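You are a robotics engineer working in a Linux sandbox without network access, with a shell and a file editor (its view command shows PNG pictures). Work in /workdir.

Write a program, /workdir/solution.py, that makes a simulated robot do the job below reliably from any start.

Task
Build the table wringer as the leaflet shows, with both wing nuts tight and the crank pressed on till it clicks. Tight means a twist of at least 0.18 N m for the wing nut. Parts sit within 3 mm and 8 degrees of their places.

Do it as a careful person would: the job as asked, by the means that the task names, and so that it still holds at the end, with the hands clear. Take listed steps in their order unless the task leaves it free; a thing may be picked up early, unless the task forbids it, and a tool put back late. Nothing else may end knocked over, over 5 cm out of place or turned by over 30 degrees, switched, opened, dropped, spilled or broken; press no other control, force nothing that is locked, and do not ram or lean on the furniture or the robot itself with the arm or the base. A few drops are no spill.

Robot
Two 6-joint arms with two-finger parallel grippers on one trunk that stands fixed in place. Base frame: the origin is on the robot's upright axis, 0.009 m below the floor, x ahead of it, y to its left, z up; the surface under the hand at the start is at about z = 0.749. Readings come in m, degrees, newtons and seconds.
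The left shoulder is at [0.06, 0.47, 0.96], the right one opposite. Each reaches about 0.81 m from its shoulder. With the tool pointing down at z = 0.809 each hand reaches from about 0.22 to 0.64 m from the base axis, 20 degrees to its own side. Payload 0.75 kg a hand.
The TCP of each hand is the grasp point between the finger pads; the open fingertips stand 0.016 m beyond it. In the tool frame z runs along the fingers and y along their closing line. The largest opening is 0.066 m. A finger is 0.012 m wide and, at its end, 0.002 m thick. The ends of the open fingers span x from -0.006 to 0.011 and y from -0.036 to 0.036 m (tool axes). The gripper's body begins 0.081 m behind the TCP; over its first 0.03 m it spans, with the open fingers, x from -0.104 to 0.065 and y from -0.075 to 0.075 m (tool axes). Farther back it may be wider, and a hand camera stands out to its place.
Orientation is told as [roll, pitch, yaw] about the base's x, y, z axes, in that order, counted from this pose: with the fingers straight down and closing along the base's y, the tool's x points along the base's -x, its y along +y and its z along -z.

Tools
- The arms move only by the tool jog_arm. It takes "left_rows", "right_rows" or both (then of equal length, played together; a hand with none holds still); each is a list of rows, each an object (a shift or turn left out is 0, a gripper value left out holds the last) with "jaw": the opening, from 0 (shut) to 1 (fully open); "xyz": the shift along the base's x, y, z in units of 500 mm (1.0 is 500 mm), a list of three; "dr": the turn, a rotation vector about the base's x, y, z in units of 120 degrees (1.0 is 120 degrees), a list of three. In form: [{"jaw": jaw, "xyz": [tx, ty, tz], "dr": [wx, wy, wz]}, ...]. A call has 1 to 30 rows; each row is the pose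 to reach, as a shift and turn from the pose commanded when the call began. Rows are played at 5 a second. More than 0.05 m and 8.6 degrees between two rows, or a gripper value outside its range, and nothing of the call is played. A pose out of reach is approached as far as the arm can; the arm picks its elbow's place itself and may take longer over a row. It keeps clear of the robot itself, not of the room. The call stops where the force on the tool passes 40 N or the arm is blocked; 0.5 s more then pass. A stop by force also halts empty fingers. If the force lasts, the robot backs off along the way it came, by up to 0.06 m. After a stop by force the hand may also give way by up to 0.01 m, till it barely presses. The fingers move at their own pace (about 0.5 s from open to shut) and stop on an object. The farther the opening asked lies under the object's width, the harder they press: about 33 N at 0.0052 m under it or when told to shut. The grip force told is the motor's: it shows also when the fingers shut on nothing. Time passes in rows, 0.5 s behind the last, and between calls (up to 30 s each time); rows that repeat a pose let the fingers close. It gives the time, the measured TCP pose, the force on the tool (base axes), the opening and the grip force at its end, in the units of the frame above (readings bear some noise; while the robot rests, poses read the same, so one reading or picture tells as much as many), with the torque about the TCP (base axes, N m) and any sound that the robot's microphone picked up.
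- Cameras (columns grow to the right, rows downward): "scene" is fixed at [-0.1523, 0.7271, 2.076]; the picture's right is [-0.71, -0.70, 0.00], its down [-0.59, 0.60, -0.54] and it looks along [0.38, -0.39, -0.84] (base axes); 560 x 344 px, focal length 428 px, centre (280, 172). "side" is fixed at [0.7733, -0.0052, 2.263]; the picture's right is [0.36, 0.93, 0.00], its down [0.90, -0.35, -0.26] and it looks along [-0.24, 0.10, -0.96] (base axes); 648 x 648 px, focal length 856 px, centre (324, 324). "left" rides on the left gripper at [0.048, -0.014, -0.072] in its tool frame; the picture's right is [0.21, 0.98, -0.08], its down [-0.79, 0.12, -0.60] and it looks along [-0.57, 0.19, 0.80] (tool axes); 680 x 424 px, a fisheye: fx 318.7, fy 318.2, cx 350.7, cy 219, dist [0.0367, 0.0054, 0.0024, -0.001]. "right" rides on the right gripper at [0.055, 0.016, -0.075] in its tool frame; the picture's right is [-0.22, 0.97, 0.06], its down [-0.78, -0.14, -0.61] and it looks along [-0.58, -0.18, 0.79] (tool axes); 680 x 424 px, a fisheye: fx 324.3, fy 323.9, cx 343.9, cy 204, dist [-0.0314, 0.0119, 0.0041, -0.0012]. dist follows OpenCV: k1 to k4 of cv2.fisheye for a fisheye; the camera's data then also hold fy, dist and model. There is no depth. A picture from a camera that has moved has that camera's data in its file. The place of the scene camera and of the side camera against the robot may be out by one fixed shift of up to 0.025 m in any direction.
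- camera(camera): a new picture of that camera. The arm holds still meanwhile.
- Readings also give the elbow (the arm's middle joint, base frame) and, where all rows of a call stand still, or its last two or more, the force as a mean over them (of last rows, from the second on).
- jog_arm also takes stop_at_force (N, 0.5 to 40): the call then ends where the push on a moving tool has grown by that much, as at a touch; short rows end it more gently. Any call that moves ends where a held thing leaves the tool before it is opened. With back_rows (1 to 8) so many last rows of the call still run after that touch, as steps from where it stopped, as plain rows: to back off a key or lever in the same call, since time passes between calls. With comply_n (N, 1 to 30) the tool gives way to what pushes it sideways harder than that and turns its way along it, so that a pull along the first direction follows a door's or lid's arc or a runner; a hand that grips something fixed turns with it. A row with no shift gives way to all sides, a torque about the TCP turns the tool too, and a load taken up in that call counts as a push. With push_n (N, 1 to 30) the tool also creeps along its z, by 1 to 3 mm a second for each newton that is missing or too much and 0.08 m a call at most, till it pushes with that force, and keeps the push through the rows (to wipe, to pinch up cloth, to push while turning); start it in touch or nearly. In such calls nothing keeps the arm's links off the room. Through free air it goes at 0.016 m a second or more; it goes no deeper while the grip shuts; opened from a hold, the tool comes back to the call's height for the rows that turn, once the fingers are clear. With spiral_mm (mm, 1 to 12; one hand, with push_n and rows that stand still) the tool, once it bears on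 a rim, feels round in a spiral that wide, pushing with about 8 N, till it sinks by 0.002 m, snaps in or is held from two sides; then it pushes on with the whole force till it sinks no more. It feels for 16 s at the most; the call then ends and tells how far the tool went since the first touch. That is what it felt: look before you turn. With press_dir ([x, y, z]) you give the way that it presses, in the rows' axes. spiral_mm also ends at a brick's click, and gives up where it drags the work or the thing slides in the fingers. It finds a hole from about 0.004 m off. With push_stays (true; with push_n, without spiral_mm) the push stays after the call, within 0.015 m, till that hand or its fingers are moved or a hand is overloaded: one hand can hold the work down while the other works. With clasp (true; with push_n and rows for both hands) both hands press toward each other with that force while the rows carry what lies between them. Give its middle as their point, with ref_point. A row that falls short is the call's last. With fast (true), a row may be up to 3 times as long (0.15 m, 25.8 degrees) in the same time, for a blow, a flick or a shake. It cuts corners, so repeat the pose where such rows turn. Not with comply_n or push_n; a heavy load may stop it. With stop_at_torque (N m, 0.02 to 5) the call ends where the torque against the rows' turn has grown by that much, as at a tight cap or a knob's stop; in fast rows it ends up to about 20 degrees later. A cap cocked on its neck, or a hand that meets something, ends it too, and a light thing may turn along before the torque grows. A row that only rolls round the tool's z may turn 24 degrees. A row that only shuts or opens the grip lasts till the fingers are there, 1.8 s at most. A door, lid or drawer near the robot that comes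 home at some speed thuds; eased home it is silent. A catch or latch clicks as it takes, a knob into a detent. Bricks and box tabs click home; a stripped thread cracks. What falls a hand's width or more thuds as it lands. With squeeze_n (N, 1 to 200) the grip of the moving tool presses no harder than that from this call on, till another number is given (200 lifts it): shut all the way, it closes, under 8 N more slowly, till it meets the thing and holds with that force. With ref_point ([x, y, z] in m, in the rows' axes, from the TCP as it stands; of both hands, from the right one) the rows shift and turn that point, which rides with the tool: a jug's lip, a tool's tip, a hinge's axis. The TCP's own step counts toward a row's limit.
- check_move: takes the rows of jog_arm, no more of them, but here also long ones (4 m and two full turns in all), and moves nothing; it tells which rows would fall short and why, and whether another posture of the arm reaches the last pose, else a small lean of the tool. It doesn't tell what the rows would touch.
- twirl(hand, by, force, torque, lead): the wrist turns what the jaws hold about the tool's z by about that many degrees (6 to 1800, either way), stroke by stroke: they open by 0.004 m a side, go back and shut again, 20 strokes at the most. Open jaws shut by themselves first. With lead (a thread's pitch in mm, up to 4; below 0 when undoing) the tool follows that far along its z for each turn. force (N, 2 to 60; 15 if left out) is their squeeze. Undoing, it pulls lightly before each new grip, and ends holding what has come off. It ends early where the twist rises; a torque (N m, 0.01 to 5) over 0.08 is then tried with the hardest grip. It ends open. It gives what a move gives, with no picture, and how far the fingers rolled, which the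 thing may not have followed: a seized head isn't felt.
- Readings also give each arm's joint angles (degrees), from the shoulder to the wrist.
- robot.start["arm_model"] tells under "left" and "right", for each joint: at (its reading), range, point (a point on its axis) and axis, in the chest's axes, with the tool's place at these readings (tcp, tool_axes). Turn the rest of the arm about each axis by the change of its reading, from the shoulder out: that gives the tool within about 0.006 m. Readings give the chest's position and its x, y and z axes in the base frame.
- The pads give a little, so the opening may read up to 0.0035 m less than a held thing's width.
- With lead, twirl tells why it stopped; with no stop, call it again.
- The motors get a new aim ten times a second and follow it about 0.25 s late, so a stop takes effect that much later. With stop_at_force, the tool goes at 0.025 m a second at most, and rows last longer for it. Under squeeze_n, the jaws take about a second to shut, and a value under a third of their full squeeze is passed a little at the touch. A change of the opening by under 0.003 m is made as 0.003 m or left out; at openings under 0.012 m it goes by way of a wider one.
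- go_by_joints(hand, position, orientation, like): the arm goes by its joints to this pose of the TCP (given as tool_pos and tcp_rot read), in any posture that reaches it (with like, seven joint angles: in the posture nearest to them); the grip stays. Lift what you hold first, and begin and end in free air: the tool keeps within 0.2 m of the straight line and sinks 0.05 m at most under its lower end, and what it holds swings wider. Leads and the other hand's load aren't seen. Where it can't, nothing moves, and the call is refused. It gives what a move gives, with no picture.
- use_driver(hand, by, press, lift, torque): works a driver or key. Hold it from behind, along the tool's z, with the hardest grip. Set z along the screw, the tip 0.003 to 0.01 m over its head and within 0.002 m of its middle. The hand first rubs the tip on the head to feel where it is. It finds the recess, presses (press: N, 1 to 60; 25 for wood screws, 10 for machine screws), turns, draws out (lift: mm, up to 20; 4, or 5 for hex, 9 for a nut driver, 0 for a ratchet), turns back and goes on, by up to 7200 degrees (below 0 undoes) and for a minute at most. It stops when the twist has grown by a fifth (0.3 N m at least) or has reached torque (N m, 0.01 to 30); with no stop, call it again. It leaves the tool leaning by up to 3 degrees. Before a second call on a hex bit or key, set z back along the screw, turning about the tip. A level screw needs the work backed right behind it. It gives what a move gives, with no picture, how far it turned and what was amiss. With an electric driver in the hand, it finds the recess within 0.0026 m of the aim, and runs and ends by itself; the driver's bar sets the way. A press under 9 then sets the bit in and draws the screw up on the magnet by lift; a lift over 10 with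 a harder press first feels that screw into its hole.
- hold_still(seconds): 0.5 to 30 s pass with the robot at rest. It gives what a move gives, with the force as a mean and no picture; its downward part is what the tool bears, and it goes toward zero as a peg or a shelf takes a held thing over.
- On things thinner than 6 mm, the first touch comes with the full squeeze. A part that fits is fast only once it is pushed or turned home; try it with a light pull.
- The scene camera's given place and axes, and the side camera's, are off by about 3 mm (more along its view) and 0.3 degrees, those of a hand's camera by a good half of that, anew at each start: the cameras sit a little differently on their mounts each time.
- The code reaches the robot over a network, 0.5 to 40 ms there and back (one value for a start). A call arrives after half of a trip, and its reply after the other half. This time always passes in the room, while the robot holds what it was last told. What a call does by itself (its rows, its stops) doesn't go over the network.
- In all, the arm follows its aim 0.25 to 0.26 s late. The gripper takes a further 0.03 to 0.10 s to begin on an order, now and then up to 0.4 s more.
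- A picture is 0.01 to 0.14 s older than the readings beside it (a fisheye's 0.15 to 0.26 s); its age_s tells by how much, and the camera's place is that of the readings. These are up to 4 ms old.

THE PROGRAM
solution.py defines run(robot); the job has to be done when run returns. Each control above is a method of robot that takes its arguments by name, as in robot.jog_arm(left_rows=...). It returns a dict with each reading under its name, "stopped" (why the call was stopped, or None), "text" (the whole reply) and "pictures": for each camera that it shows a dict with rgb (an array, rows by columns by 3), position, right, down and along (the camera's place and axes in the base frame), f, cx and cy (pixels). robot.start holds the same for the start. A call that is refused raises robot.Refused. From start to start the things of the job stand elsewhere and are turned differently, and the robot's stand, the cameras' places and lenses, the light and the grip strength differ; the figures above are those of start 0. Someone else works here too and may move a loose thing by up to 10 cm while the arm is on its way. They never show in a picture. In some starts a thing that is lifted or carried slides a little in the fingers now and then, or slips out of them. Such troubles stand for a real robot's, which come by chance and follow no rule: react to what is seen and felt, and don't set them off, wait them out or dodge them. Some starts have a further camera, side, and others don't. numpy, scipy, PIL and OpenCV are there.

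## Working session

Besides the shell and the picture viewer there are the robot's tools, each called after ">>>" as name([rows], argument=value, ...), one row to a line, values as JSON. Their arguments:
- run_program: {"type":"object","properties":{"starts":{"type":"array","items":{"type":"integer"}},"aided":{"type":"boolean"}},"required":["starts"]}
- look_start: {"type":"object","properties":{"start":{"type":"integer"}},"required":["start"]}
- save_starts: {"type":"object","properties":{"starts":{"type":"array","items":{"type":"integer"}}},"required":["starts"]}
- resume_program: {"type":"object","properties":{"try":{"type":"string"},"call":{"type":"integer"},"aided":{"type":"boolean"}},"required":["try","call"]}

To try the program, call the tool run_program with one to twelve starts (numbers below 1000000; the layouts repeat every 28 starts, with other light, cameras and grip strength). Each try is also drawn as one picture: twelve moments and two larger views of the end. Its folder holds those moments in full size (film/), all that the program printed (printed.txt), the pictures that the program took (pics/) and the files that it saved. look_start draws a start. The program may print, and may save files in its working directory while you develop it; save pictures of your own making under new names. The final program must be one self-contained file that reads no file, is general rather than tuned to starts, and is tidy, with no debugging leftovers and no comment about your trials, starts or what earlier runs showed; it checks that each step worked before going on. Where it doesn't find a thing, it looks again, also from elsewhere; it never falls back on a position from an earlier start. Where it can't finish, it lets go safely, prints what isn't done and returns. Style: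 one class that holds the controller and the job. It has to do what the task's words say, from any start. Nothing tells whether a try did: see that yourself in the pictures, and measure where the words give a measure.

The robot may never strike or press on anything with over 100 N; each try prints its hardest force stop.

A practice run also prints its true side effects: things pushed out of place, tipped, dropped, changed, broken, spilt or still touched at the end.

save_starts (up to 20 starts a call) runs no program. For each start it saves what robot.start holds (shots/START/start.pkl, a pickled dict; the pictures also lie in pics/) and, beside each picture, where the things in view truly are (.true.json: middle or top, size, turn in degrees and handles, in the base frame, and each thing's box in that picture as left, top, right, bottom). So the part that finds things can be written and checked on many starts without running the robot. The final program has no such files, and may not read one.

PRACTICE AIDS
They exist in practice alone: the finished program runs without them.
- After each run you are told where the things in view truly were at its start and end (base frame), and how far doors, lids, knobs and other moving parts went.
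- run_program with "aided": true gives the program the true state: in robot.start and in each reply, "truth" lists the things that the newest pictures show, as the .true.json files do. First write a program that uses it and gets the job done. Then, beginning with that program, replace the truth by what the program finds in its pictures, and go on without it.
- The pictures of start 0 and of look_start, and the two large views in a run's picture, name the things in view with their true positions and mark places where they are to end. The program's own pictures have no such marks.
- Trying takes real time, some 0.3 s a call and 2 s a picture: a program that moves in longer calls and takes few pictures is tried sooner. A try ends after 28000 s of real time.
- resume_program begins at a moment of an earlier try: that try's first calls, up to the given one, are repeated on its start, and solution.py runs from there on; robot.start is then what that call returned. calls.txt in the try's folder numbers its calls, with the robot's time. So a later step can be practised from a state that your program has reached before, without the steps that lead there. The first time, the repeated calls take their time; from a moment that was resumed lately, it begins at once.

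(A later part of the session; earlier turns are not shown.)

```bash
cd /workdir; cat src/i_plan.py src/j_handle.py src/l_job.py
```

```text
    # ------------------------------------------------------------ planning

    def ground(self, *without, extra=()):
        return relief([*self.bodies(*without), *extra], self.table)

    def surroundings(self, *also):
        """The relief without the wringer."""
        return self.ground(self.frame, *(thing for thing in self.things if thing.kind.name in STAGES),
                           extra=[(thing.kind.form, thing.pose) for thing in also])

    def seatings(self, thing, frame_pose):
        """The poses in which a part may sit, and the efforts by arm, grip and pose."""
        name = thing.kind.name
        lined_up, _, let_go = np.array(STAGES[name]) * self.scale * MM
        seats = seat_of(name, thing.end, self.scale) @ turns_at_seat(name)
        ground = self.ground(thing, self.frame, extra=[(self.frame.kind.form, frame_pose)])
        efforts = grip_efforts(self.arms.values(), thing.kind, frame_pose @ short_of(name, seats, let_go),
                               ground, 0.01 + (name != "crank") * (lined_up - let_go))
        efforts[:, [not grip.seats for grip in thing.kind.grips]] = np.inf
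        if name == "crank":
            before = grip_efforts(self.arms.values(), thing.kind, frame_pose @ shift(lined_up) @ seats,
                                  ground, 0.015)
            efforts = np.maximum(efforts, before) + swing_cost(seats)[:, None]
        return (seats[:, None] @ thing.kind.twins).reshape(-1, 4, 4), efforts.reshape(*efforts.shape[:2], -1)

    def next_leg(self, thing):
        """Plans a part's way to its seat, or out of the way of the frame if that is to move."""
        arms, ground, clearing = list(self.arms.values()), self.ground(thing), len(self.swept) > 0
        goal = self.swept[-1] if clearing else self.frame.pose
        final = self.seatings(thing, goal)[1].min(-1)
        if np.isinf(final.min()) and not clearing:
            raise Setback("no hand can reach its seat")
        thing.pose = shift(z=max(0, self.table - corners_of(thing)[:, 2].min())) @ thing.pose
        tipped = thing.pose[2, :3] @ thing.kind.lies[0][2, :3] < 0.7
        try:
            return relay(arms, thing, self.stops_for(thing, 4 if tipped else 1),
                         np.minimum(final, 20) if clearing else final, ground,
                         self.ground(thing, extra=[(self.frame.kind.form, goal)]), clearing)
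        except Setback:
            if thing.kind.name == "bar" and grip_efforts(arms, thing.kind, thing.pose, ground).min() > 30:
                return bar_slide(arms, thing, ground, self.plot)
            if not thing.kind.small and thing.kind.name != "crank":
                raise
        try:
            return odd_pinch(arms, thing, ground)
        except Setback:
            self.lose(thing)
            raise

    def stops_for(self, thing, lies):
        ahead = self.ground(thing, extra=[(self.frame.kind.form, pose) for pose in self.swept[::-2]])
        return free_stops(thing.kind, ahead, self.plot, lies)

    def next_pulls(self):
        loose = [thing for thing in self.things if thing.kind.name in STAGES]
        rollers = [thing for thing in loose if "roller" in thing.kind.name]
        fixed = self.ground(self.frame, *(thing for thing in loose if "roller" not in thing.kind.name))
        return plan_tow(self.arms["left"], self.frame, self.kinds, self.scale, fixed,
                        self.ground(self.frame), self.plot, np.array([middle(t) for t in rollers]))

    def in_the_way(self):
        """The loose parts that the frame would meet or shut in, in the order to move them."""
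        outer = self.frame.kind.form.corners[:8]
        rims, found = apply_each(np.array([self.frame.pose, *self.swept]), outer), []
        for thing in self.things:
            if thing.pose is None or thing.kind.name not in STAGES or "roller" in thing.kind.name:
                continue
            points = apply(thing.pose, sketch(thing.kind.form))
            gaps = [berth(points, rim).min() for rim in rims]
            if min(gaps) < min(0.01, gaps[0] - 0.003) or gaps[-1] < min(0.03, gaps[0] - 0.003):
                found.append(thing)
            elif gaps[-1] < min(0.2, gaps[0]) or not thing.kind.small:
                later = self.ground(thing, self.frame, extra=[(self.frame.kind.form, self.swept[-1])])
                if grip_efforts(self.arms.values(), thing.kind, thing.pose, later).min() > 7:
                    found.append(thing)
        return sorted(found, key=lambda thing: (not thing.kind.small, -thing.kind.form.radius))

    # ------------------------------------------------------------ handling

    def set_jaws(self, arm, opening, squeeze=200):
        rows = [{"jaw": float(np.clip(opening / OPEN, 0, 1))}] * (2 if squeeze == 200 else 5)
        self.note(self.robot.jog_arm(**{arm.name + "_rows": rows}, squeeze_n=squeeze))
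        if self.reply["stopped"]:
            self.lose_step(arm)

    def withdraw(self, arm, back=0.0, up=0.0):
        """Draws the tool back and up, as far as the arm reaches."""
        away = way_off(arm, arm.tool, self.ground(arm.load))
        goal = raised(arm, solve(arm, shift(*away * back) @ arm.tool), up or 1e-6)
        self.follow(arm, paced(arm.name, np.linspace(arm.aim, goal, 9), 0.02))

    def grasp(self, leg, thing):
        """Closes in on a part, looking at it twice on the way, and shuts the fingers on it."""
        arm, grip, planned = leg.arm, leg.twin @ leg.grip.pose, thing.pose
        wide = min(leg.grip.opening + 0.02, OPEN) if thing.kind.small else OPEN
        away = way_off(arm, thing.pose @ grip, self.ground(thing))
        self.travel(arm, shift(*away * 0.07) @ thing.pose @ grip, wide)
        shown = self.see_lying(self.look(arm), thing)
        if norm(gap(thing.pose @ grip, planned @ grip) / [0.02, 0.02, 0.02, 0.3, 0.3, 0.3]) > 1:
            raise Setback("it has moved")
        self.line(arm, shift(*away * 0.032) @ thing.pose @ grip, pace=0.02, opening=leg.grip.opening)
        view = self.look(arm)
        found = track(view, lying(thing.kind, thing.pose, 2, 2), self.bodies(thing), 600)
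        self.trace("lying", view, thing, found)
        if found.score < min(0.14 * thing.kind.clarity, shown / 2) or found.weakest < 0.05:
            raise Setback("it has just moved")
        thing.pose = found.pose
        self.settle(arm, shift(*away * 0.032) @ thing.pose @ grip, 3, 1)
        if self.line(arm, thing.pose @ grip, pace=0.015, free=False):
            raise Setback("the fingers ran into something")
        error = gap(thing.pose @ grip, arm.tool)[:3]
        if norm(error * [1, 1, 0.7]) > 1.3 * MM:
            self.line(arm, shift(*np.clip(0.8 * error, -2 * MM, 2 * MM)) @ thing.pose @ grip, free=False)
        self.trace("grasp", None, thing, gap(arm.tool, thing.pose @ grip))
        self.set_jaws(arm, 0, 20 if thing.kind.name == "buffer" else 200)
        arm.load, arm.grip, arm.taken_at = thing, leg.grip, arm.tool
        aside = (inv(arm.tool) @ thing.pose @ grip)[:3, 3] * [1, 0, 1]
        arm.hold = shift(*aside) @ inv(leg.grip.pose)

    def lift(self, arm):
        """Raises the load; one that is too heavy there is drawn towards the shoulder until it rises."""
        start, thing = arm.tool, arm.load
        if payload(arm.joints) < 1.2 * thing.kind.weight:
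            inward = unit((SHOULDER[arm.name] - start[:3, 3])[:2])
            for way in (0, 0.012, 0.025, 0.04, 0.06):
                for farther in (0.008, 0):   # going back a little frees it from what it rubs on
                    self.line(arm, shift(*(way + farther) * inward, 0.045) @ start, pace=0.012, free=False)
                self.trace("lift %.1f/%.1f" % (payload(arm.joints), thing.kind.weight), None, thing, gap(arm.tool, start))
                if gap(arm.tool, start)[2] > 0.028:
                    return
            self.line(arm, shift(*way * inward) @ start, pace=0.012, free=False)
            thing.pose = shift(*gap(arm.tool, start)[:2]) @ thing.pose
            self.release(arm)
            raise Setback("it is too heavy at that reach")
        self.withdraw(arm, up=0.045)

    def check_load(self, arm):
        """Makes sure that the part is still held, and gives the view that shows how."""
        self.trace("width", None, arm.load, [arm.width - arm.grip.width, 0, 0, 0, 0, 0])
        if not -0.008 < arm.width - arm.grip.width < 0.005:
            raise Setback("it is not held as it should be")
        view = self.look(arm)
        self.see_load(arm, view)
        return view

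    def release(self, arm):
        self.set_jaws(arm, max(arm.grip.opening, arm.width + 0.008))
        arm.load = None
        self.withdraw(arm, back=0.04)

    def put_down(self, arm, pose, settled, checked=True):
        """Lets go of the load at a pose on the table; settled is how it then comes to lie."""
        self.travel(arm, shift(z=0.025) @ pose @ inv(arm.hold))
        if checked:
            self.check_load(arm)
        self.settle(arm, shift(z=0.012) @ pose @ inv(arm.hold), 2, 1)
        self.line(arm, shift(z=-0.002) @ pose @ inv(arm.hold), pace=0.008, free=False)
        if gap(arm.tool @ arm.hold, pose)[2] > 0.002:
            self.line(arm, shift(z=-0.005) @ pose @ inv(arm.hold), free=False)
        self.trace("down", None, arm.load, gap(arm.tool @ arm.hold, pose))
        way = gap(settled, pose)[:2]
        if norm(way) > 0.05:   # where it is too heavy to carry, it is slid
            self.line(arm, shift(*way, 0.002) @ pose @ inv(arm.hold), pace=0.012, free=False)
            reached = gap(arm.tool @ arm.hold, pose)[:2]
            self.push(arm, shift(*reached, -0.002) @ pose @ inv(arm.hold), np.zeros(3))
            settled = shift(*gap(arm.tool @ arm.hold, settled)[:2]) @ settled
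            self.trace("slid", None, arm.load, gap(arm.tool @ arm.hold, shift(*way) @ pose))
        arm.load.pose, arm.load.grudges = settled, 0
        self.release(arm)

    def set_aside(self, arm):
        """Puts the load down at a handy place, however it is held; at a pinch, tilted as it was taken."""
        thing, kind, taken = arm.load, arm.load.kind, arm.taken_at @ arm.hold
        stops, ground = self.stops_for(thing, 4), self.ground(thing)
        yaws = np.arange(0, 360 * kind.small, 60)
        tilted = shift(*stops.poses[:, :2, 3].T)[:, None] @ rz(yaws) @ shift(*-taken[:2, 3], 0.002) @ taken
        poses = np.concatenate([stops.poses[:, None] @ kind.twins, tilted], 1)
        places = poses[..., :2, 3]
        retaking = grip_efforts(self.arms.values(), kind, stops.poses, ground).min((0, 1, 3))
        costs = (effort(arm, shift(z=0.003) @ poses @ inv(arm.hold), arm.width + 0.01, ground)
                 + (stops.costs + np.minimum(retaking, 30)[stops.settles])[:, None]
                 + np.repeat([0, 25], [len(kind.twins), len(yaws)]) + 5 * norm(places - arm.tool[:2, 3])
                 + 30 * np.maximum(norm(places - SHOULDER[arm.name][:2]) - 0.48, 0)
                 + 4 * (1 - poses[..., 2, :3] @ (arm.tool @ arm.hold)[2, :3]))
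        if np.isinf(costs.min(initial=np.inf)):
            raise Setback("there is no room to put it down")
        i, j = np.unravel_index(costs.argmin(), costs.shape)
        self.put_down(arm, poses[i, j], stops.poses[stops.settles[i]], False)

    def let_down(self, arm):
        """Lowers the load onto what lies below it, clear of the frame if it can, and lets go."""
        thing, frame = arm.load, corners_of(self.frame)
        if berth(arm.tool[:3, 3], frame) < 0.05 < berth(arm.taken_at[:3, 3], frame):
            with suppress(Setback):
                self.travel(arm, shift(z=0.06) @ arm.taken_at)
        thing.pose = arm.tool @ arm.hold
        room = headroom(self.ground(thing), apply(thing.pose, sketch(thing.kind.form)))[0]
        with suppress(Setback):
            self.line(arm, shift(z=-max(room, MM)) @ arm.tool, pace=0.008, free=False)
        self.write_off(arm)
        self.release(arm)

    def recover(self):
        """Frees the working hand after a setback: a part that is still held is put down."""
        arm = self.busy
        for rid_of in (self.back_out, self.set_aside, self.set_aside, self.let_down) if arm else ():
            with suppress(Setback, self.robot.Refused):
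                if arm.load and self.note(self.robot.hold_still(seconds=0.5)) and arm.width < 1.2 * MM:
                    self.write_off(arm)
                if not arm.load:
                    self.set_jaws(arm, arm.width + 0.008)
                    return self.withdraw(arm, back=0.04)
                rid_of(arm)
                if not arm.load:
                    return

    def way_left(self, arm):
        """How far the load is from its seat, if it is in line with it; else infinity."""
        name = arm.load.kind.name
        offset = gap(inv(self.frame.pose) @ arm.tool @ arm.hold, seat_of(name, arm.load.end, self.scale))[:3]
        along, *across = np.roll(offset, int(name != "crank"))
        return along if norm(np.array(across)) < 0.02 and along > -0.03 else np.inf

    def back_out(self, arm):
        """Draws a load that is partly in its place straight out; a nut is left on its stud."""
        thing, left = arm.load, self.way_left(arm)
        lined_up, entry, _ = np.array(STAGES[thing.kind.name]) * self.scale * MM
        if thing.kind.name == "wing nut" and left < entry - 0.003:
            self.write_off(arm)
            self.release(arm)
        elif left < lined_up:
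            clear = short_of(thing.kind.name, inv(self.frame.pose) @ arm.tool, lined_up - left + 0.005)
            self.line(arm, self.frame.pose @ clear, pace=0.01, free=False)

    def write_off(self, arm):
        """The load has left the fingers; over its seat, it may have dropped into place."""
        thing, left = arm.load, self.way_left(arm)
        name, thing.pose, arm.load = thing.kind.name, arm.tool @ arm.hold, None
        if left < STAGES[name][0] * self.scale * MM + 0.02:
            left = {"wing nut": THREAD, "crank": left}.get(name, 0)
            thing.pose = self.frame.pose @ short_of(name, seat_of(name, thing.end, self.scale), left)
            thing.placed = True
        else:
            self.lose(thing)

    def line_up(self, arm, place):
        """Brings the load to a place given in the frame's axes; gives the frame's pose as seen."""
        kind = arm.load.kind
        weights = (0.35, 1.5, 1.5) if kind.name == "crank" else (1, 1, 0.35)
        for last in (False, False, True):
            base = self.see_frame(self.check_load(arm))
            error = misfit(kind.name, inv(base) @ arm.tool @ arm.hold, place)
            self.trace("lineup", None, arm.load, error)
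            if last or norm(error * [*weights, 0.04, 0.04, kind.form.radius + 0.02]) < 2.5 * MM:
                return base
            self.settle(arm, base @ place @ inv(arm.hold), 0.7 if kind.name == "crank" else 1.5, 2)

    def lower(self, arm, base, seat, *heights, pace=0.006):
        """Lowers the load to some heights over its seat; tells by how much it is then off."""
        if self.line(arm, *base @ shift(z=np.array(heights)) @ seat @ inv(arm.hold), pace=pace, free=False):
            raise Setback("it jams")
        error = gap(inv(base) @ arm.tool @ arm.hold, shift(z=heights[-1]) @ seat)
        self.trace("lower %.0f" % (heights[-1] * 1e3), None, arm.load, error)
        return error[:3]

    def insert(self, arm, seat):
        """Lowers the load into the frame, trying in ever wider rings if it lands on top."""
        name = arm.load.kind.name
        lined_up, entry, let_go = np.array(STAGES[name]) * self.scale * MM
        stretch = (1.5, 0.8) if name == "bar" else 1
        self.travel(arm, self.frame.pose @ shift(z=lined_up + 0.012) @ seat @ inv(arm.hold))
        for radius, count in ((0, 0), (1.4, 5), (2.6, 9), (3.8, 11)):
            base = self.line_up(arm, shift(z=lined_up) @ seat)
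            for aside in (0, 0), *ring(radius, count)[::5 if "roller" in name else 1] * stretch:
                off = self.lower(arm, base, shift(*aside) @ seat, entry + 0.003, max(entry - 0.009, let_go))
                if off[2] < 0.005 and self.lower(arm, base, seat, let_go - 0.001, pace=0.012)[2] < 0.006:
                    return self.leave_at(arm, self.frame.pose @ seat)
            self.line(arm, base @ shift(z=lined_up) @ seat @ inv(arm.hold), pace=0.015)
        raise Setback("it does not go in")

    def slip_pan_in(self, arm, seat):
        """Dips a corner of the pan into its pocket, slides it against the rim and levels the pan."""
        side = np.sign((seat @ inv(arm.hold))[1, 3])
        self.travel(arm, self.frame.pose @ shift(z=0.03) @ seat @ inv(arm.hold))
        base = self.line_up(arm, shift(z=0.018) @ seat)
        for x, y, z, tip, turn, along, aside in PAN_PATH:
            if tip > 1 and gap(inv(base) @ arm.tool @ arm.hold, seat)[0] > -4 * MM:
                continue   # it is tipped farther only where it has caught on the rim
            motion = shift(x * MM, side * y * MM, z * MM) @ rz(turn) @ rx(-4 * side * tip) @ ry(1.7 * tip)
            self.push(arm, base @ motion @ seat @ inv(arm.hold), base[:3, :2] @ [along, side * aside], 4)
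            self.trace("panpath", None, arm.load, gap(inv(base) @ arm.tool @ arm.hold, seat))
        self.leave_at(arm, self.frame.pose @ seat)

    def leave_at(self, arm, pose):
        arm.load.pose, arm.load.placed = pose, True
        self.release(arm)

    def seat_error(self, thing):
        """How far a part is seen to lie from its seat, in the frame's axes."""
        kind, base, others = thing.kind, self.frame.pose, self.bodies(thing)
        seat, misses = seat_of(kind.name, thing.end, self.scale), MISSES.get(kind.name, [SAME])
        ends = 0 if kind.small or kind.name == "crank" else 0.1
        slack = SEAT_SLACK.get(kind.name, (2.5 if kind.small else 4, 1.5, 2.5, 1.5, 1.5, 1.5))
        least = (0.13 if thing.seated or thing.failures > 1 else 0.2) * kind.clarity
        views, telling, finds = [], [], []

        def about(pose):
            return expect(kind.form, pose, slack, base, pose[:3, 3])

        for end in 3 * SIDES:
            spot = apply(base @ seat, [end * ends, 0, kind.form.centre[2]])
            view = self.inspect(spot, 0.14 if kind.small else 0.17, [thing], views, ["left"])
            view.pose = base @ inv(self.see_frame(view)) @ view.pose
            views.append(view)
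            found = max((track(view, about(pose), others, 300 + 900 // len(misses))
                         for pose in thing.pose @ misses), key=merit)
            self.trace("seated", view, thing, found)
            if found.score < least or found.count < 30 or found.weakest < 0.1 * kind.clarity:
                continue
            telling, finds = [*telling, view], [*finds, found]
            found = max((fit(telling, about(found.pose), others) for found in finds), key=merit)
            pose = nearest_twin(kind, found.pose, base @ seat)
            if "roller" in kind.name:   # each view tells by itself how far along it lies
                along = np.average([(found.pose - pose)[:3, 3] @ base[:3, 0] for found in finds],
                                   weights=[found.weakest ** 2 for found in finds])
                pose = shift(*along * base[:3, 0]) @ pose
            error = misfit(kind.name, inv(base) @ pose, seat)
            self.trace("SEAT", None, thing, error)
            doubtful = thing.seated or not sits(kind, error)
            if len(finds) >= (2 if ends else 1) * (2 if doubtful else 1):
                break
        else:
            if len(finds) < 2:
                if not thing.seated:
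                    self.lose(thing)
                raise Setback("it is not seen at its seat")
        thing.pose = pose
        return error

    def slide_roller(self, roller, by):
        """Lifts a roller a little and moves it along its axis."""
        efforts = self.seatings(roller, self.frame.pose)[1]
        a, g, t = np.unravel_index(efforts.argmin(), efforts.shape)
        leg = Record(arm=self.arms[HANDS[a]], grip=roller.kind.grips[g], twin=roller.kind.twins[t])
        self.grasp(leg, roller)
        arm, start = leg.arm, leg.arm.tool
        along = shift(*self.frame.pose[:3, 0] * by)
        self.line(arm, shift(z=0.008) @ start, shift(z=0.008) @ along @ start, pace=0.006)
        self.settle(arm, shift(z=0.004) @ along @ start, 1, 3)
        self.line(arm, shift(z=-0.002) @ along @ start, pace=0.006, free=False)
        roller.pose = along @ roller.pose
        self.release(arm)

    def advance(self, thing, leg):
        """Carries a part over one leg of its way."""
        self.trace("leg", None, thing, leg)
        arm = leg.arm
        chosen = [[[arm is other and leg.grip is grip] for grip in thing.kind.grips]
                  for other in self.arms.values()]
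        thing.grudges = thing.grudges + 1.5 * np.array(chosen)   # should this grip fail, others get a turn
        self.grasp(leg, thing)
        if not leg.lifts:
            self.line(arm, leg.stop @ inv(arm.hold), pace=0.012, free=False)
            thing.pose = level(arm.tool @ arm.hold, self.table)
            return self.release(arm)
        self.lift(arm)
        if leg.grip.width is None:
            if arm.width < 1.2 * MM:
                raise Setback("the fingers missed it")
            return self.set_aside(arm)
        self.check_load(arm)
        if leg.stop is not None:
            return self.put_down(arm, leg.stop, leg.settled)
        seats, efforts = self.seatings(thing, self.frame.pose)
        ways_in = {"pan": self.slip_pan_in, "wing nut": self.start_nut, "crank": self.slip_crank_on}
        ways_in.get(thing.kind.name, self.insert)(arm, seats[efforts[leg.choice].argmin()])

    def pull_frame(self, pull):
        """Takes the frame by a post and slides it along, as far as the fingers keep their hold."""
        arm, frame = self.arms["left"], self.frame
        grips = rz(90 - 90 * pull.end) @ np.array([grip.pose for grip in frame.kind.grips])
        opening, poses = frame.kind.grips[0].opening, np.array([frame.pose, *pull.poses[3::3]])
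        costs = (effort(arm, poses[:, None] @ grips, opening, self.ground(frame), 0).max(0)
                 + np.minimum(effort(arm, frame.pose @ grips, OPEN, self.ground(), 0.06), 20))
        grip = grips[costs.argmin()]
        self.travel(arm, frame.pose @ grip @ shift(z=-0.1), opening + 0.01)
        seen = self.see_frame(self.look(arm), 5, 2)
        self.line(arm, seen @ grip @ shift(z=-0.08), pace=0.02)
        if self.line(arm, seen @ grip, pace=0.025):
            raise Setback("the fingers ran into something")
        self.settle(arm, seen @ grip, 2, 1)
        self.set_jaws(arm, 0)
        frame.pose = level(seen, self.table)
        try:
            self.tow(arm, pull.poses[-1])
        finally:
            self.push(arm, arm.tool, np.zeros(3), 4)
            self.set_jaws(arm, opening + 0.015)
            self.withdraw(arm, back=0.1)
        frame.pose = level(self.see_frame(self.look(arm), 8, 3), self.table)

    def tow(self, arm, end_pose):
        """Draws the held post ever harder towards its goal, swaying it where it is hard to move."""
        frame, grip = self.frame, inv(self.frame.pose) @ arm.tool
        post = (grip @ TIP)[:3, 3]
        start, goal = apply(frame.pose, post)[:2], apply(end_pose, post)[:2]
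        way = unit(goal - start)
        force, sway, stops = 7 * way, 0.0, 0
        for step in range(12 + int(norm(goal - start) / 0.005)):
            here = apply(frame.pose, post)[:2]
            left, walked = (goal - here) @ way, norm((post - (grip @ TIP)[:3, 3]) * [1, 1, 0.7])
            if left < 0.005 or stops > 5 or walked > 0.007 or arm.width < 0.01:
                return
            target = goal - way * max(left - 0.025, 0)
            tool = towed(frame.pose, post, here[None] + 0.008 * way, self.scale, 1)[0, 0] @ grip
            tool[:2, 3] += target - (tool @ TIP)[:2, 3]
            levers, outward = levers_of(arm.name, solve(arm, tool)), unit(here - SHOULDER[arm.name][:2])
            lift = np.clip(payload(arm.joints) - 0.7, 0, 9.5 * self.scale ** 3)
            stopped = bool(self.push(arm, tool, [*(force + SIDES[step % 2] * sway * outward), lift]))
            frame.pose = towed(frame.pose, post, (arm.tool @ TIP)[None, :2, 3], self.scale, 1)[0, 0]
            if step % 3 == 2:
                seen = self.see_frame(self.look(arm), 4, 4)
                frame.pose, post = level(seen, self.table), (inv(seen) @ arm.tool @ TIP)[:3, 3]
            lag = np.append(target - (arm.tool @ TIP)[:2, 3], 0)
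            more = 0.7 * np.linalg.solve(levers.T / STIFFNESS @ levers, lag)[:2]
            self.trace("pull %.0f F%s sw%.0f l%.0f w%.0f walk%s" % (left * 1e3, force, sway, lift, arm.width * 1e3, 1e3 * (post - (grip @ TIP)[:3, 3])), None, frame, gap(arm.tool, tool))
            force += more * min(1, 6 / norm(more))
            force *= min(1, 26 / norm(force)) * (1 - 0.25 * stopped)
            labouring = abs(arm.aim[0] - arm.joints[0]) > 4.5 and lag[:2] @ way > 0.6 * min(left, 0.025)
            sway, stops = np.clip(sway + (5 if labouring and not stopped else -4), 0, 26), stops + stopped

    def study_frame(self):
        """Looks at the frame from all round, to calibrate the left arm where it will work."""
        views, anchor = [], self.frame.pose.copy()
        for end in 3 * SIDES:
            spot = apply(anchor, np.array([end * CHEEK, 0, 130]) * self.scale * MM)
            views.append(self.inspect(spot, 0.2, [self.frame], views[-2::-2], ["left"]))
            self.sightings += self.sight(views[-1], self.frame.kind, self.see_frame(views[-1], 5, 2), anchor)
        self.recalibrate()
        return True

    # ------------------------------------------------------------ the job

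    def persist(self, step, *args, tries=26):
        """Repeats a step until it tells that it is done, getting over setbacks on the way."""
        why = "it takes too many attempts"
        for _ in range(tries):
            try:
                if self.frame_astray:
                    self.find_frame_again()
                if step(*args):
                    return
            except (Setback, self.robot.Refused, np.linalg.LinAlgError) as setback:
                why, self.setbacks = str(setback), self.setbacks + 1
                self.trace("setback", None, None, why)
                print(f"Setback: {why}.")
                self.recover()
        raise Setback(why)

    def clear_away(self, thing):
        if thing.pose is None:
            self.search_again(thing)
        leg = self.next_leg(thing)
        if leg.stop is None or norm((leg.stop - thing.pose)[:3, 3]) > 0.012:
            self.advance(thing, leg)
        return leg.lifts

    def draw_frame_near(self):
        """Slides the frame towards where the left hand can work on it upright, clearing its way."""
        pulls = self.next_pulls()[1]
        self.swept = [self.frame.pose, *(pose for pull in pulls for pose in pull.poses)]
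        for thing in self.in_the_way():
            with suppress(Setback):
                self.persist(self.clear_away, thing, tries=4)
        self.swept = []
        if pulls:
            self.pull_frame(pulls[0])
            self.trace("pulled", None, self.frame, gap(self.frame.pose, pulls[0].poses[-1]))
        return not pulls

    def check_seat(self, thing):
        """Tells whether a part sits as it should; a roller is first slid to the middle."""
        error = self.seat_error(thing)
        for _ in range(4):
            if "roller" in thing.kind.name and abs(error[0]) > 1.3 * MM and error[2] < 3 * MM:
                self.slide_roller(thing, -error[0])
                error = self.seat_error(thing)
        if thing.kind.name == "cream roller" and not self.tell_ends(thing, [], 0.2):
            return False
        return sits(thing.kind, error / np.interp(thing.failures, [3, 8], [1, 1.5]))

    def fit_part(self, name, end):
        """Takes a part one step on; tells whether it is then fast in its place."""
        thing = min((thing for thing in self.named(name) if not thing.seated),
                    key=lambda thing: (not thing.placed, thing.failures // 2))
        thing.end, thing.failures = end, thing.failures + 1
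        if thing.pose is None:
            self.search_again(thing)
        if not thing.placed:
            self.advance(thing, self.next_leg(thing))
        if thing.placed:
            finish = {"wing nut": self.tighten, "crank": self.press_crank}.get(name, self.check_seat)
            thing.placed = thing.seated = finish(thing)
            if not thing.seated:
                raise Setback("it does not sit right")
        thing.failures -= 1
        return thing.seated

    def build(self):
        """Takes the steps in their order, tells what is left undone, and parks the hands."""
        steps = [("finding the parts", self.map_table), ("placing the frame", self.draw_frame_near),
                 ("measuring the frame", self.study_frame)]
        kinds = make_kinds(1.0)
        steps += [(name, self.fit_part, name, end) for name in STAGES for end in SIDES[:kinds[name].count]]
        steps.append(("centring the rollers", self.centre_rollers))
        try:
            while steps:
                self.trace("step", None, None, steps[0])
                self.setbacks = 0
                self.persist(*steps[0][1:])
                print(f"Done: {steps.pop(0)[0]}.")
            print("The wringer is built.")
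        except Setback as setback:
            print(f"Stopped at {steps[0][0]}: {setback}. Not done:", ", ".join(step[0] for step in steps))
        with suppress(Setback):
            self.persist(self.park, tries=3)

    def park(self):
        self.take_turn(None)
        return True
```

```bash
cd /workdir; cat src/c_parts.py
```

```text
# ---------------------------------------------------------------- the kit, in millimetres

PAINTS = ["none", "table", "green", "steel", "wood", "brass", "red", "cream", "grey", "white",
          "black", "mirror", "bore"]
SIDES = (1, -1)
CHEEK, STUD = 135.0, 21.5   # the slotted cheeks along the frame's x, their studs along its y
POST_TOP, STUD_TOP, SLOT_FLOOR, AXIS, HUB_END = 179.7, 206.0, 60.0, 81.5, 186.5
WEIGHTS = {"cream roller": 5.3, "grey roller": 5.2, "bar": 4.4, "brass block": 1.7, "crank": 0.8}   # N


def frame_solids():
    """The base with the pan's pocket, and two slotted cheeks that each bear a stud."""
    solids = [box(-155, 155, -68, 68, 0, 7, "green")]
    for end in SIDES:
        x0, x1 = end * CHEEK - 10, end * CHEEK + 10
        solids += [box(end * 101.5, end * 104.5, -49.5, 49.5, 7, 13, "green"),
                   box(-101.5, 101.5, end * 46.5, end * 49.5, 7, 13, "green"),
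                   prism([(-62, 7), (62, 7), (31, 40), (-31, 40)], 0, x0, x1, "green"),
                   box(x0, x1, -6.75, 6.75, 40, SLOT_FLOOR, "green"),
                   lathe((end * CHEEK, STUD, 0), 2,
                         [(POST_TOP, 3), (STUD_TOP - 1, 3), (STUD_TOP, 2)], "steel")]
        for s in SIDES:
            post = [(s * 6.75, 40), (s * 31, 40), (s * 31, 156), (s * 13, 156), (s * 6.75, 148)]
            solids += [prism(post, 0, x0, x1, "green"),
                       box(x0, x1, s * 13, s * 31, 156, POST_TOP, "green")]
    return solids


def pan_solids():
    def octagon(x, y, c):
        half = [(x, y - c), (x - c, y), (c - x, y), (-x, y - c)]
        return half + [(-a, -b) for a, b in half]
    outer, inner = octagon(100, 45, 3.5), octagon(97.5, 42.5, 2.5)
    walls = [prism([outer[i - 1], outer[i], inner[i], inner[i - 1]], 2, 0, 18, "white")
             for i in range(8)]
    return [prism(inner, 2, 0, 2, "white"), *walls]


def bearing_solids():
    ears = [box(a * 11.2, a * 15.7, b * 6, b * 17, 0, 20, "wood") for a in SIDES for b in SIDES]
    return [box(-15.7, 15.7, -6, 6, 0, 15.5, "wood"), *ears]


def roller_solids(paint, reach):
    return [lathe((0, 0, 0), 0, [(-109, 20), (109, 20)], paint),
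            lathe((0, 0, 0), 0, [(-156, 5), (-109, 5)], "steel"),
            lathe((0, 0, 0), 0, [(109, 5), (reach, 5)], "steel")]


def block_solids():
    flanges = [box(s * 11.2, s * 15.7, -17, 17, 0, 34.5, "brass") for s in SIDES]
    return [box(-11, 11, -6, 6, 0, 34.5, "brass"), *flanges,
            lathe((0, 0, 0), 2, [(34.5, 3), (46, 3)], "brass")]


def tube(radius, bore, height, paint):
    return [lathe((0, 0, 0), 2, [(0, radius), (height, radius)], paint),
            lathe((0, 0, 0), 2, [(-0.05, bore), (height + 0.05, bore)], "bore")]


def bar_solids(z=0):
    solids = [box(-115, 115, -16, 16, z, z + 14, "green")]
    for end in SIDES:
        solids += [box(end * 115, end * 155, -31, 31, z, z + 14, "green"),
                   lathe((end * CHEEK, STUD, z), 2, [(13, 4.25), (14.05, 4.25)], "black")]
    return solids


def nut_solids():
    wing = np.array([(6.5, 2.6), (12, 5.1), (18.8, 16.2), (18.6, 20.5), (13.8, 21.7), (6.5, 11.9)])
    wings = [prism(wing * (s, 1), 0, -1.85, 1.85, "mirror") for s in SIDES]
    return [*tube(7.85, 3.4, 12.5, "mirror"), *wings]


def crank_solids():
    return [lathe((0, 0, 0), 2, [(0, 13), (28, 13)], "green"), box(0, 64, -8, 8, 23, 28, "green"),
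            lathe((56, 0, 0), 2, [(28, 8), (48, 10.5), (68, 11), (88, 8)], "red")]


def rest_solids():
    solids = [box(-130, 130, -4.2, 4.2, 0, 3, "wood")]
    for end in SIDES:
        solids.append(box(end * 130, end * 141, -58, 58, 0, 20, "wood"))
        solids += [box(end * 130, end * 141, y - 2.5, y + 2.5, 20, 28, "wood")
                   for y in (-47.5, -25, 25, 47.5)]
    return solids


def leaflet_solids():
    return [prism([(-98, 0), (98, 0), (59, 272)], 0, -215, 215, "white")]


def finger_solids(opening, knuckles=False):
    """The two fingers in the tool's frame; they toe in, so they hold with their tips."""
    def section(side, z, x0, x1, y0, y1):
        return [(x, side * (opening / 2 + y), z)
                for x, y in ((x0, y0), (x1, y0), (x1, y1), (x0, y1))]
    solids = [loft(section(s, 16, -2.6, 7.6, 0, 2), section(s, -30, -18.8, 16.8, 4.5, 22), "black")
              for s in SIDES]
    if knuckles:
        for s in SIDES:
            knuckle = section(s, -44, -25, 26, 3, 31)
            solids += [loft(section(s, -30, -19, 17, 4, 22), knuckle, "black"),
                       loft(knuckle, section(s, -80, -37, 30, 3, 38), "black")]
    return solids


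TIP = shift(2.5 * MM, 0, 12 * MM)   # where the fingertips hold, in the tool's frame
DOWN = np.diag([-1.0, 1.0, -1.0, 1.0])
LEANS = (0, 15, -15, 30, -30, 42, -42)


def pinches(point, across, width, leans=LEANS, seating=45, cost=0.0, room=7):
    """Grips at a point, closing along the y of across, from either side and at several leans.

    Those that lean by no more than seating also serve to put the part into the wringer.
    """
    return [Record(point=np.array(point, float), width=width, room=room, seats=abs(lean) <= seating,
                   turn=across @ ry(lean) @ rz(side) @ DOWN, cost=cost)
            for lean in leans for side in (0, 180)]


def sized(grips, scale):
    """Grips as tool poses in the part's axes, in metres."""
    return [Record(pose=shift(*grip.point * scale * MM) @ grip.turn @ inv(TIP), seats=grip.seats,
                   width=grip.width * scale * MM, cost=grip.cost,
                   opening=(grip.width * scale + 2 * grip.room) * MM) for grip in grips]


def grips_for(name):
    """The ways in which the fingers may take a kind of thing."""
    about = (*LEANS, 52, -52, 90, -90, 132, -132)
    if name == "frame":
        return [grip for s in SIDES for grip in pinches((CHEEK, s * 19, 128), rz(90), 20, room=9)]
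    if name == "pan":
        return [*(grip for x in (-16, 0, 16)
                  for grip in pinches((x, 43.8, 12), SAME, 2.5, seating=15, cost=abs(x) / 50)),
                *pinches((98.8, 0, 9), rz(90), 2.5, seating=-1, cost=4)]
    if "roller" in name:
        return [grip for x in (-9, 0, 9)
                for grip in pinches((x, 0, -6), SAME, 40, LEANS, 15, abs(x) / 20)]
    if name == "bar":
        return [grip for x in (-25, 0, 25) for slant in (0, 13, -13)
                for grip in pinches((x, 0, 9 if slant else 7.5), rx(slant), 32, room=6,
                                    seating=20 - abs(x), cost=(abs(x) + abs(slant)) / 6)]
    if name == "bearing":
        return [*pinches((0, 0, 10), rz(90), 31, about, 15),
                *pinches((13, 0, 10), SAME, 34, about, -1, 1.5)]
    if name == "brass block":
        return [*pinches((0, 0, 22), rz(90), 31, about, 30),
                *pinches((13, 0, 20), SAME, 34, about, -1, 2)]
    if name == "buffer":
        return pinches((0, 0, 9.7), SAME, 21, about[:11], 15)
    if name == "wing nut":
        leans = (*LEANS[1:], *(s * lean for lean in (52, 65, 80, 95, 115, 135) for s in SIDES))
        return [*pinches((0, 0, 11), SAME, 36.5, (0,), room=6),
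                *pinches((0, 0, 15.5), SAME, 36.5, leans, -1, room=6)]
    if name == "crank":
        hub = [(10, 0, (0, -20)), (8, 0, (15,)), (9, 15, (0, 20)), (7.5, 15, (27,)), (7, 15, (34,))]
        handle = [(62, roll, (0, 20, 35)) for roll in (0, 20, -20)]
        grips = [grip for s in SIDES
                 for x, width, cost, places in ((0, 26, 0, hub), (56, 21.7, 3, handle))
                 for z, roll, leans in places
                 for grip in pinches((x, 0, z), rz(-s * roll) @ rx(s * 90) @ rz(s * 90), width,
                                     leans, cost=cost, room=6)]
        for grip in grips:   # it goes on by its hub, with the hand leaning away from the wringer
            grip.seats = grip.point[0] == 0 and grip.turn[2, 2] < -0.4
        return grips
    return []


def clamp_paths(scale):
    """From either side, the open tool's way astride the crank's cheek and hub.

    It ends with the inner fingertip on the shaft.
    """
    way = MM * np.array([(-5, -62, 28), (-5, -52, 22), (-5, -44, 16), (-5, -38, 12), (-5, -24, 9),
                         (0, -22, 8), (0, 2, 5), (0, 0, 0)])
    return np.array([shift(*(way * [1, side, 1] + np.array([CHEEK - 10, 0, 85.5]) * scale * MM).T)
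                     @ rx(65 * side) @ ry(2) @ rz(-95 * side) @ DOWN
                     @ shift(2.6 * MM, side * OPEN / 2, -16 * MM) for side in SIDES])


def twins_of(name, period, scale):
    """The turns after which a thing looks and works the same."""
    twins = [rz(yaw) for yaw in range(0, 360, period)]
    if "roller" in name:
        twins = [twin @ rx(roll) for roll in (0, 14, -14, 28, -28) for twin in twins]
    if name == "buffer":
        twins += [shift(z=19.5 * MM * scale) @ rx(180) @ twin for twin in twins[::6]]
    return np.array(twins)


def make_kinds(scale):
    """The kinds of things at the kit's scale.

    A kind looks the same after a turn by its period about its z; it lies on the table in one of
    its lies, usually the first, with some wobble in height, roll and pitch; a roller's rest perches
    it a little higher. Its marks are the solids that tell its two ends apart; its clarity is low if
    it may mirror the dark hand.
    """
    def kind(name, solids, count, period, turns=(SAME,), wobble=(1.5, 0.4, 0.4), perch=0, marks=()):
        small = max(norm(item.corners).max() for item in solids) < 60
        form, lies = shape(solids, scale, 1.5 if small else 4), []
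        for turn in turns:
            corners = apply(turn, form.corners)
            centre = (corners.min(0) + corners.max(0)) / 2 * (not perch)
            lies.append(shift(*-centre[:2], perch * scale * MM - corners[:, 2].min()) @ turn)
        return name, Record(name=name, form=form, count=count, period=period, lies=lies,
                            wobble=wobble, small=small, grips=sized(grips_for(name), scale),
                            twins=twins_of(name, period, scale), weight=WEIGHTS.get(name, 0) * scale ** 3,
                            marks=shape(marks, scale, 1.5) if marks else None,
                            clarity=0.7 if name == "brass block" else 1)

    frame, bar = frame_solids(), bar_solids()
    return dict([
        kind("frame", frame, 1, 360, marks=[item for item in frame if item.paint == "steel"]),
        kind("leaflet", leaflet_solids(), 1, 360, wobble=(2, 2, 0.5)),
        kind("bar", bar, 1, 360, marks=[item for item in bar if item.paint == "black"]),
        kind("grey roller", roller_solids("grey", 156), 1, 180, wobble=(3, 0.01, 1), perch=5),
        kind("pan", pan_solids(), 1, 180),
        kind("cream roller", roller_solids("cream", 180), 1, 360, wobble=(3, 0.01, 1), perch=5,
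             marks=[lathe((0, 0, 0), 0, [(160, 5), (180, 5)], "steel")]),
        kind("rest", rest_solids(), 1, 180),
        kind("crank", crank_solids(), 1, 360, ry(4.5) @ rx(np.array([87.7, -87.7])), (1.5, 2, 2)),
        kind("buffer", tube(11, 4.3, 19.5, "red"), 2, 30, (SAME, ry(90))),
        kind("brass block", block_solids(), 2, 180, (SAME, rx(90), ry(90))),
        kind("bearing", bearing_solids(), 2, 180, (SAME, rx(90), ry(90), rx(180))),
        kind("wing nut", nut_solids(), 2, 180, (ry(95), SAME), (1.5, 8, 3)),
    ])
```

```bash
cd /workdir/dev; ls ../runs/072_start212/ | head -50; cat lib.py; cat v1.py; cat xr.py; cat lo nz
```

```text
calls.txt
ck_bear-1_446.pkl
ck_bear1_408.pkl
ck_crea1_487.pkl
ck_end_562.pkl
ck_find_0.pkl
ck_meas_370.pkl
ck_pan1_382.pkl
ck_plac_57.pkl
film
film.png
moves.txt
out.txt
pics
printed.txt
solution.py
v0032.jpg
v0034.jpg
v0036.jpg
v0038.jpg
v0040.jpg
v0042.jpg
v0044.jpg
v0059.jpg
v0061.jpg
v0067.jpg
v0069.jpg
v0076.jpg
v0078.jpg
v0083.jpg
v0086.jpg
v0093.jpg
v0095.jpg
v0101.jpg
v0103.jpg
v0109.jpg
v0117.jpg
v0121.jpg
v0125.jpg
v0129.jpg
v0133.jpg
v0138.jpg
v0140.jpg
v0142.jpg
v0146.jpg
v0148.jpg
v0154.jpg
v0156.jpg
v0161.jpg
v0163.jpg
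import sys,time,glob,os,re
from util import *
SRC=''.join(open(f).read() for f in sorted(glob.glob('/workdir/src/*.py'))); open('/tmp/all.py','w').write(SRC); exec(compile(SRC,'/tmp/all.py','exec'))
np.set_printoptions(suppress=True,precision=2,linewidth=200)
def tr(L,name):
    out=[]
    for r in L:
        for t in r['truth']:
            if name in t['name'] and not any(norm(np.subtract(t['centre'],u['centre']))<.004 for u in out): out.append(t)
    return out
def tpose(o): return shift(*o['centre'][:2],o['foot_top_z'][0])@rz(o['yaw'])
def draw(v,items,z=2,crop=None,gam=.7,others=()):
    im=zoom((255*(v.rgb[...,::-1]/255.)**gam).astype(np.uint8),z); c=(340*z,212*z)
    for n,(form,T) in enumerate(items):
        o=edges_in(v,form,T,list(others)+[it for m,it in enumerate(items) if m!=n],1.5)
        for p in o.pixels: cv2.circle(im,tuple(np.round((p+.5)*z-.5).astype(int).tolist()),1 if z>=2 else 0,[(255,0,255),(255,255,0),(0,0,255)][n%3],-1)
        if n==0: c=project(v.lens,apply(inv(v.pose)@T,form.centre))*z
    return cv2.getRectSubPix(im,crop,(float(c[0]),float(c[1]))) if crop else im
def label(im,t): cv2.putText(im,t,(3,14),0,.45,(0,0,0),3); cv2.putText(im,t,(3,14),0,.45,(255,255,255),1); return im
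def loadrun(pat,ck='end'):
    d=sorted(glob.glob('/workdir/runs/'+pat))[-1]; J=WringerJob.__new__(WringerJob); J.__dict__.update(pickle.load(open(sorted(glob.glob(d+'/ck_%s*'%ck))[-1],'rb')))
    V,seen=pickle.load(open(d+'/views.pkl','rb')); J.dir=d; J.setbacks=0
    for h in HANDS:
        F=sorted(glob.glob(d+'/pics/*%s*.png'%h),key=lambda f:[int(a) for a in re.findall(r'\d+',os.path.basename(f))]); W=[v for v in V if v.hand==h]
        for v,f in zip(W,F[len(F)-len(W):]): v.file=f
    J.kinds=make_kinds(J.scale); WringerJob.trace=lambda *a:None
    for t in J.things:
        if t.kind.name in STAGES or t is J.frame: t.kind=J.kinds[t.kind.name]
    return J,V,seen
def dev(J,v):
    if v.rgb is None: v.rgb=np.ascontiguousarray(cv2.imread(v.file)[...,::-1])
    return J.develop(v)
def topview(J,S,st=.003):
    x,y=np.mgrid[.95:.12:-st,1.0:-.75:-st]; im=np.ascontiguousarray((np.exp(mosaic(S,np.dstack([x,y,0*x+J.table]))[0])-8).astype(np.uint8)[...,::-1]); px=lambda p:(round((1.0-p[1])/st),round((.95-p[0])/st))
    cv2.polylines(im,[np.array([px(apply(J.plot,[a*.35,b*.7,0])) for a,b in((1,1),(1,-1),(-1,-1),(-1,1))])],True,(0,0,255),1)
    for t in J.things:
        if t.pose is not None:
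            cv2.polylines(im,[cv2.convexHull(np.array([px(p) for p in corners_of(t)]))],True,(255,0,255),1)
            if getattr(t.kind,'small',0): cv2.putText(im,t.kind.name[:2],px(middle(t)+[0,-.025,0]),0,.4,(255,0,0),1)
    return im
PAL=np.float32([(0,0,0),(90,90,90),(0,200,0),(255,0,255),(20,70,130),(0,220,255),(0,0,255),(200,255,200),(255,120,0),(255,255,255),(60,0,0)])
def oddsim(v): return np.clip(v.odds/255.@PAL,0,255).astype(np.uint8)
# virtual run of the planner: python v1.py seed start...
from lib import *
import copy
def virtual(d,seed):
    J=WringerJob.__new__(WringerJob); J.__dict__.update(pickle.load(open(d,'rb'))); J.frame_astray=False; J.swept=[]
    J.kinds=make_kinds(J.scale); WringerJob.trace=lambda *a:None; J.robot=Record(Refused=KeyError); out=[]
    for t in J.things:
        if t.kind.name in STAGES or t is J.frame: t.kind=J.kinds[t.kind.name]; t.failures=0; t.grudges=0
    S=[t for t in J.things if t.kind.name in STAGES and t.kind.small]
    if any(t.pose is None for t in J.things if t.kind.name in STAGES): return 'missing'
    if seed:
        R=np.random.default_rng(seed); P=[middle(t)[:2] for t in S]
        for t,i in zip(S,R.permutation(len(S))): t.pose=shift(*P[i]+R.uniform(-.008,.008,2),J.table)@rz(R.uniform(0,360))@t.kind.lies[0]
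    def put_down(arm,pose,settled,checked=True): arm.load.pose,arm.load.grudges=settled,0; arm.load=None
    def advance(thing,leg):
        out.append('%s%s%.0f%s'%(thing.kind.name[:3],leg.arm.name[0].upper(),leg.cost,'o' if not leg.grip.width else '')) if leg.cost>16 or not leg.grip.width else out.append('.')
        arm=leg.arm; arm.taken_at=arm.tool=thing.pose@leg.twin@leg.grip.pose; arm.hold=inv(leg.twin@leg.grip.pose); arm.width=leg.grip.opening-.012
        if not leg.lifts: thing.pose=leg.stop
        elif leg.grip.width is None: arm.load=thing; J.set_aside(arm)
        elif leg.stop is not None: thing.pose=leg.settled
        else: thing.pose=J.frame.pose@seat_of(thing.kind.name,thing.end,J.scale); thing.placed=True
    def pull(p): J.frame.pose=p.poses[-1]; out.append('T')
    def again(t): raise Setback('lost %s'%t.last_seen)
    J.put_down=put_down; J.advance=advance; J.pull_frame=pull; J.search_again=again; J.recover=lambda:out.append('!'+str(sys.exc_info()[1])[:28]) if out[-1][0]!='!' else 0
    for n in 'centre_rollers map_table study_frame tighten press_crank check_seat park'.split(): setattr(J,n,lambda *a:True)
    out.append(''); import io,contextlib; b=io.StringIO()
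    with contextlib.redirect_stdout(b): J.build()
    return ' '.join(out).replace('. ','.')+('' if 'built' in b.getvalue() else ' '+b.getvalue()[:60])
for s in sys.argv[2:]:
    d=sorted(glob.glob('/workdir/runs/*_start%s/ck_plac*'%s))[-1]; t0=time.time()
    print(s,virtual(d,int(sys.argv[1]) and int(sys.argv[1])*100+int(s)),'%.0fs'%(time.time()-t0),flush=True)
def main(J):
    steps=[(n,e) for n in STAGES for e in SIDES[:J.kinds[n].count] if not any(t.seated and t.end==e for t in J.named(n))][:STEPS]
    if not J.named('pan')[0].seated and not getattr(J,'studied',0) and TOW: J.persist(J.draw_frame_near); J.persist(J.study_frame)
    for n,e in steps: J.trace('step',None,None,(n,0,n,e)); J.persist(J.fit_part,n,e)
    log('DONE'); J.park()
#!/bin/bash
# lo RUN from to [exclude-regex]
awk -v a=${2:-0} -v b=${3:-99999} '($1+0>=a && $1+0<=b) || $1+0==0' /workdir/runs/$1/out.txt | grep -Ev "${4:-ZZZ}" | sed 's/  */ /g; s/\. / /g; s/\[ /[/g; s/-0 /0 /g' | cut -c1-200
#!/usr/bin/env python3
# nz RUN from to : true nut poses over seat, when they change
import sys,pickle,numpy as np
sys.path.insert(0,'/workdir/dev')
from lib import *
class U(pickle.Unpickler):
    def find_class(s,m,n): return Record if n in('Record','SimpleNamespace') else super().find_class(m,n)
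V,S=U(open('/workdir/runs/%s/views.pkl'%sys.argv[1],'rb')).load(); a,b=map(int,sys.argv[2:4]); nm=sys.argv[4] if len(sys.argv)>4 else 'nut'; last=[]; bar=None
for n,T in S:
    for o in T:
        if 'top bar' in o['name']: bar=o['foot_top_z'][1]
    if not a<=n<=b: continue
    for o in T:
        if nm in o['name']:
            k=(tuple(o['centre']),o['yaw'],o['tilt'])
            if k not in last: print(n,(np.array(o['centre'])*1e3).astype(int),'yaw',o['yaw'],'tilt',o['tilt'],'foot %.0f'%((o['foot_top_z'][0]-bar)*1e3)); last.append(k)
```

```bash
cd /workdir/dev; grep -n -E "leg|setback|step|pulled" ../runs/072_start212/out.txt | cut -c1-220 | awk '!seen[substr($0,index($0," ")+12)]++' | head -60
```

```text
58: 138  215   pulled frame [-8.4 -3.6  0.   0.   0.  -3.7] 
106: 222  342   pulled frame [  -4.8 -228.1    0.     0.     0.    -3.1] 
107: 222  342 SETBACK no grip is within reach [clear_away>next_leg>relay]
129: 251  389   pulled frame [  -1.3 -188.3    0.     0.     0.    -4.9] 
170: 314  486   pulled frame [ 22.  -44.6   0.    0.    0.   -5.9] 
303: 510  795 SETBACK no grip is within reach [fit_part>next_leg>relay]
```

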